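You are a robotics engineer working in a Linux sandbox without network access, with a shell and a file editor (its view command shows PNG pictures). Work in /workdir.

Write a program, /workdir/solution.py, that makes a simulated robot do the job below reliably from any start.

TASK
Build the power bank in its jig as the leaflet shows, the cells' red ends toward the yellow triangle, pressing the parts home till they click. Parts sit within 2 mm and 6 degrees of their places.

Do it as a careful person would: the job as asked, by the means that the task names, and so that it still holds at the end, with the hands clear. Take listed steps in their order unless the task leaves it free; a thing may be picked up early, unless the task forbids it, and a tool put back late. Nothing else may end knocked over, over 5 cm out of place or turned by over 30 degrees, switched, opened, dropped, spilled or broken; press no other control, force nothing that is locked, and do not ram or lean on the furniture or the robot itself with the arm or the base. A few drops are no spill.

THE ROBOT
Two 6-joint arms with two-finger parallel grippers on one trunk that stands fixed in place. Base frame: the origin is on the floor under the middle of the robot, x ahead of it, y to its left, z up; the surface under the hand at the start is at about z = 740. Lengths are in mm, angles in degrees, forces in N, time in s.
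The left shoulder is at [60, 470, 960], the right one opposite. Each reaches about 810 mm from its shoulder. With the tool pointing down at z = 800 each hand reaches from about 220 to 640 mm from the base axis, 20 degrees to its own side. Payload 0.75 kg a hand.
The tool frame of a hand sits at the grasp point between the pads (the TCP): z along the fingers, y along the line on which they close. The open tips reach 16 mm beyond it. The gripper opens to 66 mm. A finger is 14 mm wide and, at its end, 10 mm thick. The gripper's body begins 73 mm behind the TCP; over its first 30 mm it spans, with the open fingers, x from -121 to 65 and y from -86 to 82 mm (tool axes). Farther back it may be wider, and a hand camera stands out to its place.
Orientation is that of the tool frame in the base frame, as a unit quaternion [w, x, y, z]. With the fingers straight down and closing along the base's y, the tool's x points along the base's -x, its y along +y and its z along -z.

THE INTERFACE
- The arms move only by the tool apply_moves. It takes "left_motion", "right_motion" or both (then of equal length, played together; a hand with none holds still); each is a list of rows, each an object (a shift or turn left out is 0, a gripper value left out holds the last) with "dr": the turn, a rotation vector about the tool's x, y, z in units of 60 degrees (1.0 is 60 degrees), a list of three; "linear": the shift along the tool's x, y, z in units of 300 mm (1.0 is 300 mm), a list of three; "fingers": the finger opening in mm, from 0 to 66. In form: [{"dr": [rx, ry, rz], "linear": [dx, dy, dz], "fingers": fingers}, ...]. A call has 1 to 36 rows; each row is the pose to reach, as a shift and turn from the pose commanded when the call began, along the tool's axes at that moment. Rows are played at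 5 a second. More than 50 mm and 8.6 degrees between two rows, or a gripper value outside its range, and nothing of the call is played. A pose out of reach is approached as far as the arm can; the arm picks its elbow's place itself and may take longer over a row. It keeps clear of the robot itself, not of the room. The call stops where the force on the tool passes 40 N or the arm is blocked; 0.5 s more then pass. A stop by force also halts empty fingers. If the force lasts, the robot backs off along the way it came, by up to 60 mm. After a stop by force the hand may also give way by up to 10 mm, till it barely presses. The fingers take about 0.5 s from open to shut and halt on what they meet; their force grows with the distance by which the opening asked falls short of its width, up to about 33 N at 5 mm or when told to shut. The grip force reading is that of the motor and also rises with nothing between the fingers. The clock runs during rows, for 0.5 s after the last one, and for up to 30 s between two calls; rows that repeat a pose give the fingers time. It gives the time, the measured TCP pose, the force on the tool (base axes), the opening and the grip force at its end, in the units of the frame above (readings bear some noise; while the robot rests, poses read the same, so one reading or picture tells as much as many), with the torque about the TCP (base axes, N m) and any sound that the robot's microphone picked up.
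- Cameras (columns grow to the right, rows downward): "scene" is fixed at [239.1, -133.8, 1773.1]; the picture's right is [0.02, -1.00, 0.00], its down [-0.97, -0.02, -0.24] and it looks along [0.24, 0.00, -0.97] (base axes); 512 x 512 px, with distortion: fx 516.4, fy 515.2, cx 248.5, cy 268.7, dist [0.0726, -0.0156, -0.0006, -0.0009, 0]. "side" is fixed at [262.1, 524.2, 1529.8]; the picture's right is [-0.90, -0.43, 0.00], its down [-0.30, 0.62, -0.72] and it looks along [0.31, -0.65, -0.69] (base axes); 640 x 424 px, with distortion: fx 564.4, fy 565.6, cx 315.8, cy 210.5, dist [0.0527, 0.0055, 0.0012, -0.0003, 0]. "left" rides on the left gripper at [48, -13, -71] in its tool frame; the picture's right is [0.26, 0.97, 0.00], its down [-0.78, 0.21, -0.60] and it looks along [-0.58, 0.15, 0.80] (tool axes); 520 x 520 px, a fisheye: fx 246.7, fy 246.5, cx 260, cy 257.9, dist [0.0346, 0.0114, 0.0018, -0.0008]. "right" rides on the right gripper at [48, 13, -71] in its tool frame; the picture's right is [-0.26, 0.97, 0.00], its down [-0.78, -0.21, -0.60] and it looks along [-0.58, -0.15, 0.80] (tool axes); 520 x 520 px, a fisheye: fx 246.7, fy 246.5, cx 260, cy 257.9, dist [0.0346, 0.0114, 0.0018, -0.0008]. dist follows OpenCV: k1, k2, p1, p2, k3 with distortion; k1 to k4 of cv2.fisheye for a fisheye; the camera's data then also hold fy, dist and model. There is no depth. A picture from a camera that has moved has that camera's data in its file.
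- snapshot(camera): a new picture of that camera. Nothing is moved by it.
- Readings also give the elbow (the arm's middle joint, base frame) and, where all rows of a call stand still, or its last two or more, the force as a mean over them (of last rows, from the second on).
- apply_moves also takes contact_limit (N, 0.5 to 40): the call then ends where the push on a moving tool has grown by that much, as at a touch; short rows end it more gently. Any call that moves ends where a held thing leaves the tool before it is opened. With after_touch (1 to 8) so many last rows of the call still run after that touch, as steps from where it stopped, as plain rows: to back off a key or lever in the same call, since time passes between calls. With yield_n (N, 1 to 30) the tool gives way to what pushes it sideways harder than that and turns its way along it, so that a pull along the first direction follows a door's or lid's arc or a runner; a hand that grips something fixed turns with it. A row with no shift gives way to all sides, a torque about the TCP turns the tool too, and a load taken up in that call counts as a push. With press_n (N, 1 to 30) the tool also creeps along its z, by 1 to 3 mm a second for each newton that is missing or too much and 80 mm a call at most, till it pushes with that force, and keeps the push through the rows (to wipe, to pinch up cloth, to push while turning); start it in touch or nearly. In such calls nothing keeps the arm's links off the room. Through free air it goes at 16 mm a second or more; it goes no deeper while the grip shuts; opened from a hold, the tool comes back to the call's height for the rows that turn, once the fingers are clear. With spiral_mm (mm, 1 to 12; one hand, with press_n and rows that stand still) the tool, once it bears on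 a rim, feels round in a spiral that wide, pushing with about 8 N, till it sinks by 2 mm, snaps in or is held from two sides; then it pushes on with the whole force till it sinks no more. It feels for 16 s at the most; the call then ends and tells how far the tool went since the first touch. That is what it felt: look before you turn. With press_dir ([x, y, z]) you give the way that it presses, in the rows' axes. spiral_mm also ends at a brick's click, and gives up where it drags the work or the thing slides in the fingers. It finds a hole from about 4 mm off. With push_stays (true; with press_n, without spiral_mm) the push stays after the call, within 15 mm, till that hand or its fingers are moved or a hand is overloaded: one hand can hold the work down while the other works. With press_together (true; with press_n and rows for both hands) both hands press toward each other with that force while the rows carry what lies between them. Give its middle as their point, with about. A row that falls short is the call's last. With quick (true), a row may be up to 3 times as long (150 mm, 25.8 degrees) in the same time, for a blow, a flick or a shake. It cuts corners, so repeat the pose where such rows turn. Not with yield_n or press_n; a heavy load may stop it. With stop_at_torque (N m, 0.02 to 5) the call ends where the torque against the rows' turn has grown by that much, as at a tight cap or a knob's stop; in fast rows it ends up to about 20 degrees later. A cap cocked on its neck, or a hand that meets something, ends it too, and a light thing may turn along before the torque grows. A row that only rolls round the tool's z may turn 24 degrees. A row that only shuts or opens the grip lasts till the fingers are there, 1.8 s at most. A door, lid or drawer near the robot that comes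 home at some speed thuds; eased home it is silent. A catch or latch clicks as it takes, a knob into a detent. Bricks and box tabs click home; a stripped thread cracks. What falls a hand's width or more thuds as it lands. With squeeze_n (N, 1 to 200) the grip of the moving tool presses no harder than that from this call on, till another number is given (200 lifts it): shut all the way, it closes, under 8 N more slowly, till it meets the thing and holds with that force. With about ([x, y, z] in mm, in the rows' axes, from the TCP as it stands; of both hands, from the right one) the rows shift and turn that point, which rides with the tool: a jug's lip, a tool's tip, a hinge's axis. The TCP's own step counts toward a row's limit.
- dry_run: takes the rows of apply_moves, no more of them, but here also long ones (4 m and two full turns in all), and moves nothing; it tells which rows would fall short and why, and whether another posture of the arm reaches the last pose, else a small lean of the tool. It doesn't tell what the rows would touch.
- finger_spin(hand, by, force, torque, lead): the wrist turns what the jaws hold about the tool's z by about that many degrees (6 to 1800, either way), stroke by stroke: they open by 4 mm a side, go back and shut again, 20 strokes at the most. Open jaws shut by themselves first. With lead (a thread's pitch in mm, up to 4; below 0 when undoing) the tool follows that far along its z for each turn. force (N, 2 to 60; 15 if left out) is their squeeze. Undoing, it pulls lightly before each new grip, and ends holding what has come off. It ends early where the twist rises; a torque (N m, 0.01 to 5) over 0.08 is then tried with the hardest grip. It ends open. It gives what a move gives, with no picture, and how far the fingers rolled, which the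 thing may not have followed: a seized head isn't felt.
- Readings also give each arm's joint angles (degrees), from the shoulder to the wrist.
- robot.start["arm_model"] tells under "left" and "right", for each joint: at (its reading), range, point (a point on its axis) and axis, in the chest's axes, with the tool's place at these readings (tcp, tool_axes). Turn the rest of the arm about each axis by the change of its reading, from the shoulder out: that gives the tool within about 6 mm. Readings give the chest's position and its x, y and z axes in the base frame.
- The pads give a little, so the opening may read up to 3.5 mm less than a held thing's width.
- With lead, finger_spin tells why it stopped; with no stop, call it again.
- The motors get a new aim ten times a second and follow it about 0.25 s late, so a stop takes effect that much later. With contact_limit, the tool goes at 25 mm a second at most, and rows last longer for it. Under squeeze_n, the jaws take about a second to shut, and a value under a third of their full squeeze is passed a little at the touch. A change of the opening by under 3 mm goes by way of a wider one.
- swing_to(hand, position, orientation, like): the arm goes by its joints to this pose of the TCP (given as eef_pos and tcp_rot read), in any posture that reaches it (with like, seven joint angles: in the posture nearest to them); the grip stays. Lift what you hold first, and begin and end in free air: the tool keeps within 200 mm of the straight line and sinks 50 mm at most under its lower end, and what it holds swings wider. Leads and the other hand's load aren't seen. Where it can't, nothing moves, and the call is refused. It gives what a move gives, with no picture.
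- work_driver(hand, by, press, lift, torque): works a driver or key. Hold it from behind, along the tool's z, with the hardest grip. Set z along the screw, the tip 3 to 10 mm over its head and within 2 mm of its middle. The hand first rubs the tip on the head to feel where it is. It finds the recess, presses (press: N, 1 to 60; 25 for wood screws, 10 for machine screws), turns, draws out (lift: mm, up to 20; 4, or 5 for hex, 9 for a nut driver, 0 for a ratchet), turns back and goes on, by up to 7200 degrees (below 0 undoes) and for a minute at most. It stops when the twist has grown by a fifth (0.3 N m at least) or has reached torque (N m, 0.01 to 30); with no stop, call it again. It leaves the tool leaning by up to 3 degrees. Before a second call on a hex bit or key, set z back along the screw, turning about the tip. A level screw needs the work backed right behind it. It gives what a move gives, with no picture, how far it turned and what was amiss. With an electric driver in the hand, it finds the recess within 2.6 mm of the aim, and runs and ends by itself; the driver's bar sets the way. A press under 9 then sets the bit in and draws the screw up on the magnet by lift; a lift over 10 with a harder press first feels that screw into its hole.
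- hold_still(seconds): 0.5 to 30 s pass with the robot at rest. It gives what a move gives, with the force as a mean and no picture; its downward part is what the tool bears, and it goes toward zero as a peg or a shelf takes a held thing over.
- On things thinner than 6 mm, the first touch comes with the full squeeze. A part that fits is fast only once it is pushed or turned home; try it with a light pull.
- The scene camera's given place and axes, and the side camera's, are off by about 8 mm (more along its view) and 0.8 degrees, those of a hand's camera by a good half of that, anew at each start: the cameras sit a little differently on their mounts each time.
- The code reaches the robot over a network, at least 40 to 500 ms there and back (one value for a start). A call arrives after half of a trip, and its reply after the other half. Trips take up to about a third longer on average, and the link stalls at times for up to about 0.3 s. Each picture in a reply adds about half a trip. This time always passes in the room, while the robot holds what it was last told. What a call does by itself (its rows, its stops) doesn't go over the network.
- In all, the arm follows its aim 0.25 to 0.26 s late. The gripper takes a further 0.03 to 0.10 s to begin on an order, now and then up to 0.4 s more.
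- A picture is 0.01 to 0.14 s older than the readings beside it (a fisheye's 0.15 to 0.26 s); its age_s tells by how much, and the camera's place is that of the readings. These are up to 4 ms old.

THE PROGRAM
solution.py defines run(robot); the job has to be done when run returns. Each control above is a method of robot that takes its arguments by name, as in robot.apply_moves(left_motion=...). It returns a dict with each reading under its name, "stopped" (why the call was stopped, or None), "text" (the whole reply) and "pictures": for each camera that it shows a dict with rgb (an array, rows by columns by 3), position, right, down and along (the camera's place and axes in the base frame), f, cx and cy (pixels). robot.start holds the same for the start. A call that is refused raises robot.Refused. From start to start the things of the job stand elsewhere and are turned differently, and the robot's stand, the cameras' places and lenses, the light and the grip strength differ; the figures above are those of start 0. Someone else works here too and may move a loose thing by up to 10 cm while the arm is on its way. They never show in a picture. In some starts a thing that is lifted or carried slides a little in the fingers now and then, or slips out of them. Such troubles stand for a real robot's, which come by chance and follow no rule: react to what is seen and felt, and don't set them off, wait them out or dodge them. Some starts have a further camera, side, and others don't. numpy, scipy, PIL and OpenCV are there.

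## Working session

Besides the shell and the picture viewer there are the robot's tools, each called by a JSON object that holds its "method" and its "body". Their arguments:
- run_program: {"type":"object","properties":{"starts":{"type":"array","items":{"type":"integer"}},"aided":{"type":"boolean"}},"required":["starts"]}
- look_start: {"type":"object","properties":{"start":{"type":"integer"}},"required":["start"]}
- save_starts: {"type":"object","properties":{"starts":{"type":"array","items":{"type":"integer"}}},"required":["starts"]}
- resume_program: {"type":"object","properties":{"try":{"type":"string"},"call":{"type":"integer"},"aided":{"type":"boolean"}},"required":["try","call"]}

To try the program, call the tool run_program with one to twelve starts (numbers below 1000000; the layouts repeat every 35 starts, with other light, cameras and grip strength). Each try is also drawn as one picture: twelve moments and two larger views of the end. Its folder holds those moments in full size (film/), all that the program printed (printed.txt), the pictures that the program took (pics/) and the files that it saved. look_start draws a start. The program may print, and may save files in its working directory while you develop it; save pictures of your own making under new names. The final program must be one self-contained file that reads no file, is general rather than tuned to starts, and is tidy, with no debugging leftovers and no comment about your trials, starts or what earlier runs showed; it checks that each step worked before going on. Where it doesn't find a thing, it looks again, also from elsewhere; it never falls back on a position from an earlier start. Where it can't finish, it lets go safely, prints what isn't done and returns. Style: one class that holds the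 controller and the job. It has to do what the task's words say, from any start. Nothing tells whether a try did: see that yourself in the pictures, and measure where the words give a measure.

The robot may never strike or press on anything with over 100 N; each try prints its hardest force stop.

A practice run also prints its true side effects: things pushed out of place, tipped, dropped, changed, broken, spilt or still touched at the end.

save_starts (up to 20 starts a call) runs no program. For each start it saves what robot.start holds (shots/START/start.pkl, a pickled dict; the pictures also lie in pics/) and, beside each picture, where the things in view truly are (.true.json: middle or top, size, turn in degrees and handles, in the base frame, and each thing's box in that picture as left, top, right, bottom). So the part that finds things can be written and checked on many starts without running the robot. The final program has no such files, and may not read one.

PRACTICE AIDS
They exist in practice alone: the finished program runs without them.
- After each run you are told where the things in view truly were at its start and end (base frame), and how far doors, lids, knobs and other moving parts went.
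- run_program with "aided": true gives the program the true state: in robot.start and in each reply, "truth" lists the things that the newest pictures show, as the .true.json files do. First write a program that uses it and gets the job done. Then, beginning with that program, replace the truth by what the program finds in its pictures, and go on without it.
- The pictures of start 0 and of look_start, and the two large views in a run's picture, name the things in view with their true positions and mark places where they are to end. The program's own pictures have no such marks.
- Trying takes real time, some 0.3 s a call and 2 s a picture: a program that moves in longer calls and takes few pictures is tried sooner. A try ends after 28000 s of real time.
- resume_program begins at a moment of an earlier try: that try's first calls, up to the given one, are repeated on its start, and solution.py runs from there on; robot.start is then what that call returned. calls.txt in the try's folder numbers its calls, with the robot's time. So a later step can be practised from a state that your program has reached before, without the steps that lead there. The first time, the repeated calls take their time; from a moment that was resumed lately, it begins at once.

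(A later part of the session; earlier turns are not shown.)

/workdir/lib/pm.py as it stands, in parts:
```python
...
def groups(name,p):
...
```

View /workdir/v/b.png

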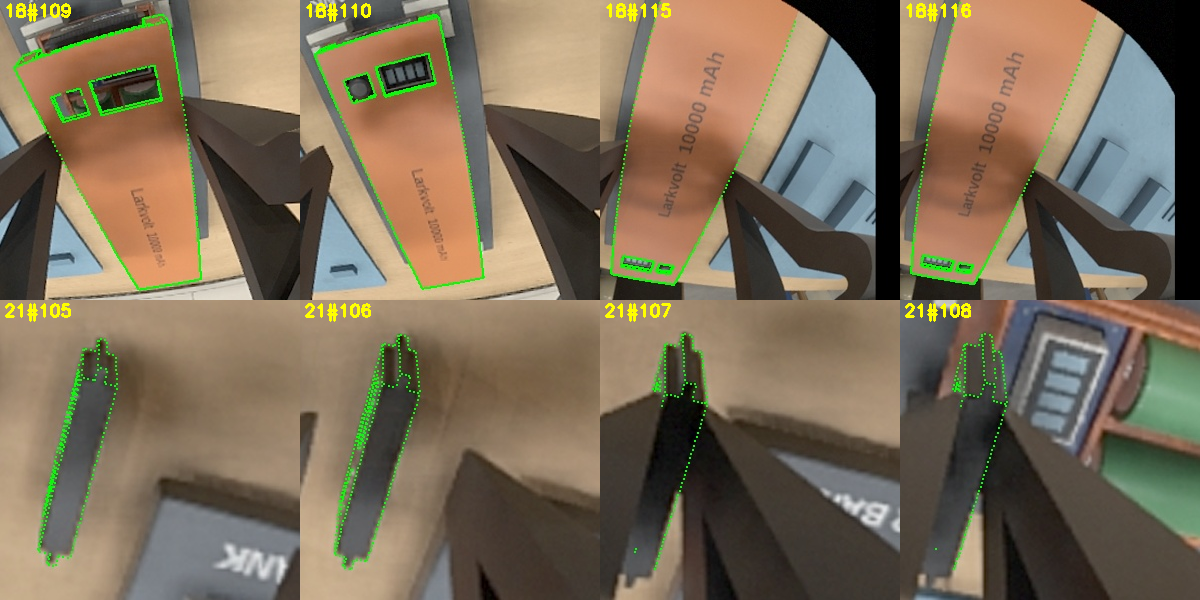

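```bash
cd /workdir; ./lg 035 18 381 400 | cut -c1-150; echo; ./lg 035 24 411 470 | cut -c1-150; echo; ./lg 035 4 697 756 | grep -v refit | cut -c1-150
```

```text
 381 1006 DONE indicator TRUE(345 56 775 h0)
 381 1006 STEP 7 button cpu 150 mem 222
 381 1006 plan button right w9 g0.0 take 7.1 lean 32 gap 25 leave 7.1 lean 32 rise 0.0 (array([288., -14., 748.]), 0, 'up1.0') 1.4s
 384 1015 refit button 0.84 45 [-2.33 -0.01 -0.08 0.01 -0.01 -0.19] (712.5 -305.4 747.4 h79.0) TRUE(725 -297 747 h-68) #70
 386 1017 refit button 0.77 94 [0.02 0.06 -0.1 0.02 -0.01 -0.05] (712.5 -305.4 747.4 h78.9) TRUE(725 -297 747 h-68) #71
 388 1024 settle 2 [0.73 0.1 0.88]
 390 1027 RECOVER the fingers missed the button
 399 1046 locate button at [713. -305.] 0.98 m38 (718.4 -305.0 744.4 h19.2) TRUE(727 -296 747 h-66) #72 2.9s
 399 1046 plan button right w9 g0.0 take 7.4 lean 32 gap 25 leave 7.1 lean 32 rise 0.0 (array([298., 112., 748.]), 0, 'up1.0') 3.5s

 411 1103 DONE indicator TRUE(296 157 775 h0)
 411 1103 STEP 7 button cpu 171 mem 221
 411 1103 plan button right w9 g0.0 take 0.0 lean 0 gap 25 leave 0.0 lean 0 rise 0.0 (array([268., 6., 752.]), 0, 'up1.0') 1.7s
 416 1119 refit button 0.87 39 [0.51 0.09 -0.02 0.01 0. -0.05] (428.3 -192.1 752.5 h118.7) TRUE(425 -191 752 h161) #86
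 418 1121 refit button 0.88 83 [-0.13 -0.08 -0.08 0.02 0.01 -0.02] (428.1 -192.2 752.4 h118.7) TRUE(425 -191 752 h161) #87
 421 1131 settle 3 [-0.79 -0.4 -0.3]
 424 1135 held 0.74 32 gap 8.0 [-0.19 -0.03 -0.02 0.01 -0.6 0.] (427.8 -191.9 774.4 h118.8) TRUE(425 -191 775 h163) #88
 426 1141 held 0.59 21 gap 8.0 [-0.03 -0.02 0.01 0.02 -0.46 0.] (269.1 7.0 768.2 h90.2) TRUE(266 8 770 h134) #89
 428 1146 release (267.6 5.1 750.8 h90.0) seat (297.7 135.2 776.2 h0.1) gap 8.0 [-0.6 -0.6 3.8]
 432 1152 refit button 0.85 41 [-0.43 -0.86 -0.05 0.01 -0.01 0.13] (267.3 4.1 752.5 h0.1) TRUE(265 7 752 h134) #90
 432 1152 plan button left w9 g0.0 take 0.0 lean 0 gap 25 leave 0.0 lean 0 rise 0.0 SEAT 0.2s
 437 1165 refit button 0.83 39 [-0.78 0.77 -0.03 -0. -0. 0.06] (266.4 5.0 752.5 h0.2) TRUE(265 7 752 h134) #91
 439 1167 refit button 0.69 81 [0.13 0.22 -0.05 -0. -0.01 0.01] (266.5 5.2 752.5 h0.2) TRUE(265 7 752 h134) #92
 442 1177 settle 3 [0.52 -0.83 0.58]
 444 1181 RECOVER the fingers missed the button
 451 1195 locate button at [267. 5.] 0.72 m30 (266.8 4.4 751.1 h-89.6) TRUE(265 7 752 h134) #93 3.7s
 451 1195 plan button left w9 g0.0 take 0.6 lean 8 gap 25 leave 0.9 lean 8 rise 0.0 SEAT 0.2s
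 453 1202 refit button 0.84 41 [-0.55 -0.75 -0.04 0.01 -0.01 -0.] (266.2 3.8 752.5 h-89.6) TRUE(265 7 752 h134) #94
 455 1204 refit button 0.79 85 [0.09 0.02 -0.06 0.02 -0.01 -0.07] (266.3 3.9 752.4 h-89.6) TRUE(265 7 752 h134) #95
 457 1212 settle 2 [-0.02 -0.36 0.39]
 460 1216 held 0.75 25 gap 7.7 [-0.8 -0.05 2.47 -0.27 -3.08 0.18] SLID (266.8 7.0 769.4 h60.0) TRUE(265 8 772 h134 t1) #96
 460 1216 plan button left w9 g0.0 take - leave 0.4 lean 5 rise 0.0 SEAT 0.2s
 [462] stopped in row 20 (left hand): the held thing left the tool 
 462 1226 RECOVER the left arm was stopped: stopped in row 20 (left hand): the held thing left the tool
 468 1236 overview scene

 697 1851 DONE upper shell TRUE(465 50 777 h0)
 697 1851 STEP 11 window cpu 231 mem 227
 697 1851 plan window right w17 g0.0 take 0.0 lean 0 gap 33 leave 0.0 lean 0 rise 0.0 (array([380., -12., 742.]), 0, 'up1.0') 0.2s
 706 1874 settle 2 [-0.59 -0.33 -0.93]
 708 1882 RECOVER the fingers missed the window
 716 1899 locate window at [581. -210.] 0.57 m36 (575.5 -208.7 745.5 h-0.5) TRUE(572 -204 752 h0 t47) #135 3.2s
 716 1899 plan window right w25 g0.0 take 0.2 lean 0 gap 41 leave 0.0 lean 0 rise 0.0 (array([342., 20., 742.]), 0, 'up1.0') 0.3s
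 721 1914 locate window at [575. -209.] 0.56 m40 (575.5 -209.1 746.6 h0.1) TRUE(572 -204 752 h0 t47) #138 2.9s
 723 1924 settle 2 [-0.02 0.8 -0.31]
 726 1928 held 0.68 69 gap 24.4 [0.44 -0.21 -3.75 -0.04 -19.61 0.55] SLID (575.2 -208.9 771.4 h-0.3 up0.94) TRUE(572 -204 773 h0 t47) #139
 726 1928 plan window None 0.3s
 726 1928 put_aside
 728 1936 release (348.6 -11.6 758.0 h-0.4 up0.94) seat (399.3 53.3 782.7 h-0.5) gap 24.1 [-12.3 -19.4 5.]
 736 1954 locate window at [349. -12.] 0.95 m94 (359.8 -11.9 741.3 h0.1) TRUE(357 -9 742 h0) #140 2.9s
 736 1954 plan window left w17 g0.0 take 0.0 lean 0 gap 33 leave 0.0 lean 0 rise 0.0 SEAT 0.1s
 745 1983 settle 2 [0.26 0.71 -0.46]
 748 1987 held 0.67 66 gap 16.2 [-0.22 0.02 0.01 0. -0.34 0.1] (359.4 -9.8 759.0 h-0.4) TRUE(356 -7 760 h0 t2) #143
 750 1991 held 0.66 56 gap 16.2 [-0.26 -0.13 0.31 0. 0.68 0.07] (400.2 53.0 800.3 h-0.2) TRUE(396 57 801 h0 t1) #144
 752 1994 held 0.62 53 gap 16.2 [-0.32 -0. 0.16 0.01 0.81 -0.04] (400.5 52.6 791.8 h-0.6) TRUE(397 57 792 h0 t1) #145
 [753] stopped in row 11 (left hand): the held thing left the tool snap
 753 1998 RECOVER the left arm was stopped: stopped in row 11 (left hand): the held thing left the tool
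 756 2002 DONE window TRUE(395 57 784 h0)
 756 2002 RECOVER None
```

```bash
cd /workdir; ./lg 035 21 602 735 | grep -v -E "refit|settle" | cut -c1-140 | head -42; ./lg 035 24 656 741 | grep -v -E "refit|settle" | cut -c1-140 | tail -22
```

```text
 602 1639 DONE upper shell TRUE(364 102 777 h-1)
 602 1639 STEP 11 window cpu 202 mem 224
 602 1639 plan window right w17 g0.0 take 0.0 lean 0 gap 33 leave 0.0 lean 0 rise 0.0 (array([270., -46., 746.]), 0, 'up1.0') 0.4s
 615 1671 held 0.58 57 gap 16.1 [-0.86 0.08 -0.16 -0.05 -0.14 0.06] (480.1 -155.7 772.9 h-0.5) TRUE(480 -156 774 h-1 t9) #122
 617 1676 held 0.48 54 gap 16.1 [0.08 0.08 0.17 -0.04 0.18 -0.01] (270.0 -46.8 759.3 h-0.2) TRUE(270 -48 759 h-1 t8) #123
 620 1683 release (270.9 -44.4 748.1 h-0.1) seat (296.2 109.2 782.8 h-0.4) gap 16.0 [-5. -11.9 10.4]
 624 1689 plan window left w17 g0.0 take 0.0 lean 0 gap 33 leave 0.0 lean 0 rise 0.0 SEAT 0.2s
 637 1720 held 0.61 48 gap 16.0 [-0.81 -0.05 -0.1 0. 0.04 0.03] (267.8 -43.4 766.1 h-0.8) TRUE(268 -44 769 h0 t1) #127
 639 1724 held 0.69 60 gap 16.0 [-0.33 0.07 -0.3 -0.02 -1.33 -0.08] (296.4 107.7 800.7 h-0.5) TRUE(296 108 802 h0 t1) #128
 641 1727 held 0.64 62 gap 16.0 [-0.04 0.03 -0.04 -0.02 -0.07 -0.12] (295.8 110.0 788.9 h-0.8) TRUE(295 110 790 h-1 t1) #129
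 646 1743 push left 4 [0.11 0.82 -0.45] [2. -2.7 6.1]
 647 1745 push left 8 [0.15 0.64 -0.97] [1.9 -3.9 14.8]
 648 1747 push left 12 [-0.06 0.59 -1.28] [1. -2.4 16.5]
 649 1749 push left 16 [0.09 0.44 -1.38] [4.7 -8.4 22.9]
 651 1754 RECOVER the window does not go in
 653 1756 plan window left w17 g0.0 take - leave 4.0 lean 0 rise 0.0 SEAT 0.1s
 655 1757 held 0.74 61 gap 16.0 [0.1 0.03 -0.02 -0.04 -0.99 -0.05] (295.8 110.6 802.3 h-0.6) TRUE(296 110 804 h-1) #130
 657 1759 held 0.67 61 gap 16.0 [-0.23 0.09 1.26 -0.25 -13.9 0.21] SLID (297.5 110.7 790.0 h-1.3 up0.97) TRUE(297 111 793 h-1 t1) #131
 657 1759 plan window left w17 g0.0 take - leave 6.2 lean 16 rise 0.5 SEAT 0.3s
 659 1764 held 0.78 54 gap 16.0 [-0.51 -0.04 -0.22 -0.26 10.93 -0.1] SLID (294.0 109.2 801.9 h-0.6 up0.98) TRUE(294 109 805 h0 t15) #132
 659 1764 plan window left w17 g0.0 take - leave 4.2 lean 5 rise 0.0 SEAT 0.4s
 661 1767 held 0.76 59 gap 16.0 [-0.06 0.08 -0.11 -0.05 0.13 -0.06] (293.8 110.6 799.4 h-0.5) TRUE(293 111 802 h0 t4) #133
 663 1770 held 0.63 66 gap 16.0 [-0.07 0.06 -0.04 -0.03 0.3 -0.17] (294.1 110.6 789.9 h-1.2) TRUE(294 111 793 h-1 t4) #134
 669 1789 push left 4 [0.39 -0.14 -1.24] [0. -2. 7.1]
 670 1791 push left 8 [0.29 -0.05 -1.34] [2.4 -4.6 9.9]
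 671 1793 push left 12 [0.39 -0.05 -1.64] [2.1 -3.4 16.]
 672 1794 push left 16 [0.37 0.07 -1.76] [-1.3 0.6 17.1]
 674 1799 turn_over
 674 1799 RECOVER the window does not go in
 676 1801 plan window left w17 g0.0 take - leave 1.1 lean 5 rise 0.0 SEAT 0.1s
 679 1809 held 0.79 62 gap 16.0 [0.13 -0.1 0.16 0.02 -0.14 0.04] (297.3 109.6 801.9 h-1.5) TRUE(297 108 805 h178 t4) #135
 681 1812 held 0.74 62 gap 16.0 [0.02 -0.03 0.08 0.01 -0.18 0.11] (296.1 110.8 789.8 h-0.9) TRUE(296 110 793 h179 t4) #136
 685 1824 push left 4 [-0.18 0.2 -1.19] [1.6 -3.8 7.4]
 686 1826 push left 8 [-0.19 0.15 -1.49] [5.6 -5.9 16.]
 687 1828 push left 12 [-0.22 0.34 -1.6] [4.9 -8.1 17.5]
 688 1830 push left 16 [-0.2 0.6 -1.69] [3. -4.5 19.7]
 690 1834 RECOVER the window does not go in
 692 1836 plan window left w17 g0.0 take - leave 5.2 lean 5 rise 0.0 SEAT 0.6s
 694 1838 held 0.75 62 gap 16.0 [-0.02 0.04 0.01 0.01 0.13 -0.01] (295.2 111.6 801.3 h-0.8) TRUE(295 110 804 h179 t4) #137
 696 1840 held 0.71 62 gap 16.0 [0.01 0.01 0.01 0.01 -0.05 -0.02] (296.1 110.9 789.9 h-1.1) TRUE(296 110 793 h179 t3) #138
 702 1859 push left 4 [-0.84 0.52 -1.4] [5.2 -8.5 7.6]
 703 1861 push left 8 [-0.74 0.62 -1.7] [1.7 -2.4 13.6]
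 667 1720 held 0.79 60 gap 16.1 [-0.31 0.02 -0.05 0.09 -0.45 0.13] (484.0 -106.2 773.2 h-1.2) TRUE(482 -106 774 h-2 t4) #141
 669 1724 held 0.72 57 gap 16.1 [0.91 0.15 -3.54 0.03 -24.02 -0.95] SLID (273.1 2.1 764.1 h0.8 up0.92) TRUE(271 3 762 h0 t4) #142
 669 1724 plan window None 0.5s
 669 1724 put_aside
 671 1730 release (256.1 2.4 775.8 h0.6 up0.92) seat (297.8 155.1 782.8 h0.2) gap 16.1 [1.8 2.9 4.]
 679 1748 locate window at [256. 2.] 0.95 m88 (256.9 2.0 745.2 h-0.4) TRUE(255 3 747 h-1) #143 2.7s
 679 1748 plan window None 0.5s
 679 1748 turning 8.512306296897844 25.285961645511705
 698 1799 locate window at [257. 3.] 0.81 m81 (258.5 -0.2 744.9 h24.6) TRUE(256 0 747 h25) #146 2.7s
 698 1799 plan window right w17 g0.0 take 5.0 lean 16 gap 33 leave 5.0 lean 16 rise 0.0 (array([368., 2., 746.]), 0, 'up1.0') 0.6s
 707 1821 held 0.81 59 gap 16.1 [-0.29 0.16 0.11 0.14 -0.28 -0.14] (256.2 -2.1 766.7 h24.7) TRUE(254 -1 768 h24 t2) #149
 709 1825 held 0.74 55 gap 16.1 [-0.42 0.01 -0.11 0.01 -2.68 -0.14] (368.4 2.9 761.9 h0.1) TRUE(366 3 762 h-1 t3) #150
 711 1830 release (368.1 2.5 747.1 h0.0) seat (297.7 155.4 782.8 h0.2) gap 16.1 [-12.1 -17. 6.6]
 715 1835 plan window left w17 g0.0 take 0.0 lean 0 gap 33 leave 0.0 lean 0 rise 0.0 SEAT 0.1s
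 728 1866 held 0.68 52 gap 16.3 [-0.19 -0.07 0.1 -0.01 -0.4 -0.07] (367.8 3.5 764.2 h-1.1) TRUE(366 4 766 h-1 t3) #154
 730 1869 held 0.71 58 gap 16.3 [-0.15 0.06 -0.09 -0.06 -1.05 -0.03] (298.0 155.4 800.1 h0.1) TRUE(295 157 801 h0 t3) #155
 732 1872 held 0.67 46 gap 16.3 [-0.1 0.01 -0.01 -0.03 -0.68 -0.02] (297.9 156.0 789.9 h0.3) TRUE(295 158 791 h0 t2) #156
 [737] snap
 737 1886 push left 4 [-0.42 0.28 -0.79] [-0.4 -0.3 5.]
 738 1887 release (297.9 156.2 782.9 h-0.0) seat (298.3 155.9 783.7 h0.1) gap 16.3 [-2.5 4.8 -0.1]
 741 1893 DONE window TRUE(296 157 784 h0)
 741 1893 RECOVER None
```

```bash
cd /workdir; cat > an32.py <<'EOF'
import glob,re,numpy as np,sys
OFF={'lower shell':0.3,'cell':0,'charge board':-0.5,'indicator':0.2,'button':-0.5,'torch panel':0,'port panel':0,'upper shell':0.5,'window':0.5}
for d in sorted(glob.glob('runs/%s_start*'%sys.argv[1])):
    out={'left':[],'right':[]};arm=None
    for l in open(d+'/log.txt'):
        m=re.search(r'plan (.*?) (left|right) w',l)
        if m:name,arm=m[1],m[2]
        m=re.search(r'held ([\d.]+) .*\((\S+) (\S+) (\S+) h.*TRUE\((\S+) (\S+) (\S+) ',l)
        if m and float(m[1])>0.55 and 'SLID' not in l:
            v=np.array(m.groups()[1:],float)
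            out[arm].append((v[0],v[1],v[5]-v[2]-OFF[name]))
    for a,o in out.items():
        if not o:continue
        o=np.array(o);cells={}
        for x,y,z in o:cells.setdefault((int(x//100),int((y+50)//100)),[]).append(z)
        print(d[-7:],a[0],' '.join('%d,%d:%+.1f'%(*k,np.median(v)) for k,v in sorted(cells.items())))
EOF
./py an32.py 035; ./lg 035 4 697 712 | grep refit
```

```text
start17 l 3,1:+0.5 4,0:-0.8
start17 r 3,-3:+1.1 3,-2:-0.5 3,0:-0.8 4,0:+0.1 5,-4:+2.5 5,-2:+1.1 6,-4:+2.4
start18 l 2,0:+0.8 2,1:+2.6 4,0:-0.4 4,1:-1.1
start18 r 2,-3:-1.2 2,0:-0.1 2,1:+0.7 3,-3:-1.0 3,-1:-1.5 3,0:+0.2 3,1:-0.6 4,-3:-0.6 4,0:-1.0 5,-3:-0.1 5,-1:+0.3 7,-3:+3.3 7,-2:-0.1
start19 l 2,0:+0.6 2,1:+1.2 3,0:+0.3 3,1:-0.0 4,0:+0.6 4,1:-0.3
start19 r 2,0:+1.0 3,-3:-0.9 3,-2:-0.2 3,0:+0.2 3,1:+1.1 4,-1:-0.5 6,-2:-1.2
start21 l 2,0:+0.8 2,1:+1.7 3,-1:+0.8 3,1:-0.3 4,0:+1.8 4,1:-0.2
start21 r 2,-2:-0.4 2,0:-1.8 3,-3:+0.3 3,-2:+0.4 3,1:+0.1 4,-3:+2.0 4,-2:+0.6 4,-1:+0.6 5,-2:+2.1
start24 l 2,-1:+0.5 2,0:+1.5 2,1:+0.9 2,2:+0.2 3,0:+1.3 3,1:-0.2 3,2:+0.4 4,0:-0.2 4,1:-1.7 4,2:-0.3
start24 r 2,-3:+0.3 2,-1:+0.1 2,0:+0.8 3,-2:-0.7 3,-1:-0.3 3,0:-0.4 4,-2:+1.1 4,-1:+0.3 4,0:+0.1 5,-1:-0.9 6,-2:-1.3
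start26 l 2,2:+0.6 3,-1:+0.9 3,0:+1.9 3,2:-0.4 4,0:-0.5 4,2:-0.9
start26 r 3,-1:-1.3 3,0:-0.2 4,0:+0.2 5,0:+1.2 6,-2:-0.3 6,-1:+0.4
_start4 l 3,0:+0.6 3,1:+0.2 4,1:-0.3 5,0:-0.3 5,1:-0.1
_start4 r 3,-3:+0.6 3,0:+0.6 3,1:-0.1 4,-3:-0.7 4,-1:-0.8 4,0:-0.5 5,-3:+0.6 5,-1:+0.5 5,0:+1.1 6,-3:-0.3 6,-2:+0.5
 702 1864 refit window 0.92 89 [0.13 -0.17 -0.04 0. -0. -0.18] (581.3 -209.9 754.5 h-0.8) TRUE(580 -205 755 h0) #133
 704 1867 refit window 0.92 187 [0.05 0.03 0.08 -0. -0.02 -0.27] (581.4 -209.9 754.6 h-1.0) TRUE(580 -205 755 h0) #134
```

```bash
cd /workdir; ls -d runs/02[6-9]* runs/03[0-4]*; for d in runs/02[6-9]* runs/03[0-4]*; do echo $d $(grep -c pop $d/log.txt) $(grep -c snap $d/log.txt) $(wc -l < $d/log.txt); done; sed -n 1,60p sol_wig.py
```

```text
runs/026_start4
runs/027_start0
runs/027_start1
runs/027_start10
runs/027_start12
runs/027_start3
runs/027_start31
runs/027_start6
runs/027_start7
runs/027_start8
runs/027_start9
runs/028_start4
runs/029_start0
runs/029_start1
runs/029_start10
runs/029_start12
runs/029_start3
runs/029_start31
runs/029_start6
runs/029_start7
runs/029_start8
runs/029_start9
runs/030_start17
runs/031_start17
runs/032_start17
runs/033_start17
runs/034_start17
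runs/026_start4 0 0 21
runs/027_start0 0 2 400
runs/027_start1 0 0 216
runs/027_start10 0 0 303
runs/027_start12 1 1 220
runs/027_start3 0 0 312
runs/027_start31 0 3 279
runs/027_start6 0 0 262
runs/027_start7 0 3 344
runs/027_start8 0 2 269
runs/027_start9 1 3 327
runs/028_start4 0 0 16
runs/029_start0 1 4 166
runs/029_start1 2 4 193
runs/029_start10 3 5 195
runs/029_start12 2 4 172
runs/029_start3 2 4 179
runs/029_start31 1 3 210
runs/029_start6 1 3 186
runs/029_start7 0 1 165
runs/029_start8 1 3 172
runs/029_start9 3 4 267
runs/030_start17 0 1 9
runs/031_start17 0 0 1
runs/032_start17 0 1 2
runs/033_start17 0 1 14
runs/034_start17 0 1 8
import sys; sys.path.insert(0,'/workdir')
from lib.xp import *
import json
START=int(os.getcwd().split('start')[1]);rng=np.random.default_rng(START)
OUT=open('pecks.jsonl','w',buffering=1)
class X(Traced):
    keep=False
    def run(s):
        s.prepare();s.take_stock()
        for part in s.parts:
            if part.name in('lower shell','torch panel','port panel','upper shell'):
                try:s.build_in(part);part.done=True
                except Mishap as e:s.log('FAIL',e);break
        s.finish()
    def wrist(s,arm,pose,point,offsets):
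        joints=s.solve(arm,pose)
        def state(j):h=s.hand(arm,j);return np.r_[apply(h,point)[:2],untwist(h@inverse(pose))[5]/DEG]
        J=np.array([state(joints+d)-state(joints) for d in np.eye(6)[3:]*.01]).T/.01
        return np.c_[np.zeros((len(offsets),3)),np.linalg.solve(J,np.transpose(offsets)).T]
    def insert(s,part,hold):
        arm,touch=hold.arm,hold.grip.touch
        twin=inverse(s.seat_of(part))@hold.pose
        rim={'lower shell':7.1,'upper shell':9.4}.get(part.name,9.7);low=max(hold.rise,part.kind.rest)
        goal=lambda h,o=(0,0):shift(z=h)@s.seat_of(part)@shift(*o)@twin@inverse(part.in_hand)
        bottom=lambda:apply(part.in_hand@inverse(twin),(0,0,part.model.low[2]))
        def err(h):
            b=shift(z=part.model.low[2]);return six(inverse(shift(z=h)@s.seat_of(part)@b)@s.hand(arm)@part.in_hand@inverse(twin)@b).round(2).tolist()
        def relook():
            a=part.in_hand;v=s.look(arm);r=s.refit_held(arm,v);s.refit_assembly(v,s.seat_of(part)[:3,3]);return r,six(inverse(a)@part.in_hand).round(2).tolist()
        for h in(rim+15,rim+7):
            s.travel(arm,goal(h))
            if relook()[0]:return
        n=0 if getattr(part,'tested',0) or part is s.parts[0] else 12;part.tested=1
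        half=max(part.model.high[:2]);h=max(rim-5,low-1)
        def circling(top,end,radii,o,centre=np.zeros(3)):
            t=np.arange(len(radii));ph=rng.uniform(0,6.3)
            off=np.c_[np.cos(t*.85+ph),np.sin(t*.85+ph),np.sin(t*.53+ph)*.5/half/DEG]*np.array(radii)[:,None]+centre
            return list(np.array([s.solve(arm,goal(z,o)) for z in np.linspace(top,end,len(radii))])+s.wrist(arm,goal(rim,o),bottom(),off))
        order=rng.permutation(4)
        for k in range(n+6):
            o=rng.uniform(-.8,.8,2)*(k<n and k>=4);variant=int(order[k%4]) if k<n else (0,2,1)[k%3];t=s.robot.n;mid=None
            s.move(arm,goal(rim+11,o),stride=3)
            lead=s.line(arm,arm.joints,s.solve(arm,goal(rim+2.5,o)),1.2)
            if variant<2:
                R=(1.2,2.2)[variant];s.glide(arm,lead+circling(rim+2.3,h,R*np.minimum(1,np.minimum(np.arange(30)/3,np.arange(30)[::-1]/4)),o),free=False,holds=2)
            elif variant==2:
                s.glide(arm,lead+s.line(arm,lead[-1],s.solve(arm,goal(rim-2,o)),.8),free=False,holds=1);mid=err(rim-2)
                here=s.hand(arm);g=goal(rim+mid[2]-2,o);c=-np.r_[(apply(here,bottom())-apply(g,bottom()))[:2],untwist(here@inverse(g))[5]/DEG]
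                path=circling(rim-2,h,np.r_[np.linspace(0,3,26),2,1,0],o,c);keep=arm.joints;arm.joints=np.r_[s.solve(arm,goal(rim-1.9,o))[:3],keep[3:]]
                s.glide(arm,path,free=False,holds=2)
            else:s.glide(arm,lead+s.line(arm,lead[-1],s.solve(arm,goal(h,o)),.8),free=False,holds=2)
            e=err(h);f=arm.force.round(1).tolist();heard=s.robot.last.get('heard');true=s.true(part)
            rec=dict(part=part.name,start=START,arm=arm.name,w=hold.grip.width,lean=round(float(np.arccos(-goal(0)[2,2].clip(-1,1))/DEG)),k=k,v=variant,o=o.round(2).tolist(),h=h,e=e,mid=mid,f=f,heard=heard,n=t)
            if k>=n and e[2]<2.5:print(json.dumps(dict(rec,d=None,slid=False)),file=OUT);break
            s.move(arm,goal(rim+12),stride=1.5);s.move(arm,goal(rim+6),stride=1.2)
            slid,d=relook()
            print(json.dumps(dict(rec,d=d,slid=bool(slid))),file=OUT)
            if slid:return
        if not s.clicked:s.move(arm,goal(low-.8),stride=.8,free=False)
        s.release(arm,hold.gap)
```

```bash
cd /workdir; for d in runs/029*; do echo -n "$d: "; grep -E "snap|pop|STEP|DONE" $d/log.txt | sed -E 's/ +/ /g; s/cpu.*//; s/TRUE.*//; s/^ ?[0-9]+ [0-9]+ //' | tr '\n' ';' | sed 's/DONE [a-z ]*;//g' | cut -c1-260; echo; done; ./py - <<'EOF'
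import json,glob
for f in sorted(glob.glob('runs/029*/pecks.jsonl')):
    R=[json.loads(l) for l in open(f)]
    print(f[5:16],' '.join('%d:v%d%s'%(r['n'],r['v'],'B' if r['e'][2]>2.5 else '') for r in R if r['part']=='upper shell'))
EOF
```

```text
runs/029_start0: STEP 0 lower shell ;STEP 8 torch panel ; [295] snap;STEP 9 port panel ; [395] snap;STEP 10 upper shell ; [416] pop, pop; [427] snap; [439] snap;

runs/029_start1: STEP 0 lower shell ;STEP 8 torch panel ; [269] snap;STEP 9 port panel ; [434] snap;STEP 10 upper shell ; [474] pop; [484] snap; [491] pop; [513] snap;

runs/029_start10: STEP 0 lower shell ;STEP 8 torch panel ; [265] snap;STEP 9 port panel ; [403] snap;STEP 10 upper shell ; [437] pop; [459] snap; [460] pop; [466] snap; [472] pop; [489] snap;

runs/029_start12: STEP 0 lower shell ;STEP 8 torch panel ; [267] snap;STEP 9 port panel ; [394] snap;STEP 10 upper shell ; [413] pop; [418] snap; [436] pop; [443] snap;

runs/029_start3: STEP 0 lower shell ;STEP 8 torch panel ; [215] snap; [216] pop; [233] snap;STEP 9 port panel ; [392] snap;STEP 10 upper shell ; [416] pop; [442] snap, snap;

runs/029_start31: STEP 0 lower shell ;STEP 8 torch panel ; [273] snap;STEP 9 port panel ; [395] snap;STEP 10 upper shell ; [440] pop; [510] snap, snap;

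runs/029_start6: STEP 0 lower shell ;STEP 8 torch panel ; [284] snap;STEP 9 port panel ; [406] snap;STEP 10 upper shell ; [422] pop; [430] snap;

runs/029_start7: STEP 0 lower shell ;STEP 8 torch panel ; [271] snap;STEP 9 port panel ;

runs/029_start8: STEP 0 lower shell ;STEP 8 torch panel ; [244] snap;STEP 9 port panel ; [379] snap;STEP 10 upper shell ; [427] pop; [454] snap, snap;

runs/029_start9: STEP 0 lower shell ;STEP 8 torch panel ; [290] snap;STEP 9 port panel ; [544] snap;STEP 10 upper shell ; [561] pop; [567] pop; [572] snap; [591] pop; [600] snap; super().build_in(part);s.log('DONE',part.name,s.true(part));

029_start0/ 412:v2 419:v0 425:v3B 430:v1B 436:v2B 447:v0
029_start1/ 452:v3 457:v2 464:v1 470:v0 476:v3B 481:v2B 488:v1 494:v0
029_start10 433:v2 440:v0 446:v1 452:v3 457:v2 464:v0B 470:v1 476:v3 485:v0
029_start12 409:v2 416:v0B 422:v3 427:v1 433:v2 440:v0 450:v0
029_start3/ 407:v0 413:v1 419:v2 430:v0
029_start31 410:v1 416:v3 421:v0 431:v0B 437:v2 497:v0
029_start6/ 420:v1 426:v2 433:v3B 438:v0 444:v1 450:v2 457:v3B 462:v0 468:v1B 474:v2 481:v3B 486:v0B 496:v0
029_start7/ 
029_start8/ 394:v2 401:v1 407:v0B 413:v3 418:v2 425:v1 435:v0B 441:v2
029_start9/ 557:v2 564:v1 570:v3 575:v0 581:v2 588:v1
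```

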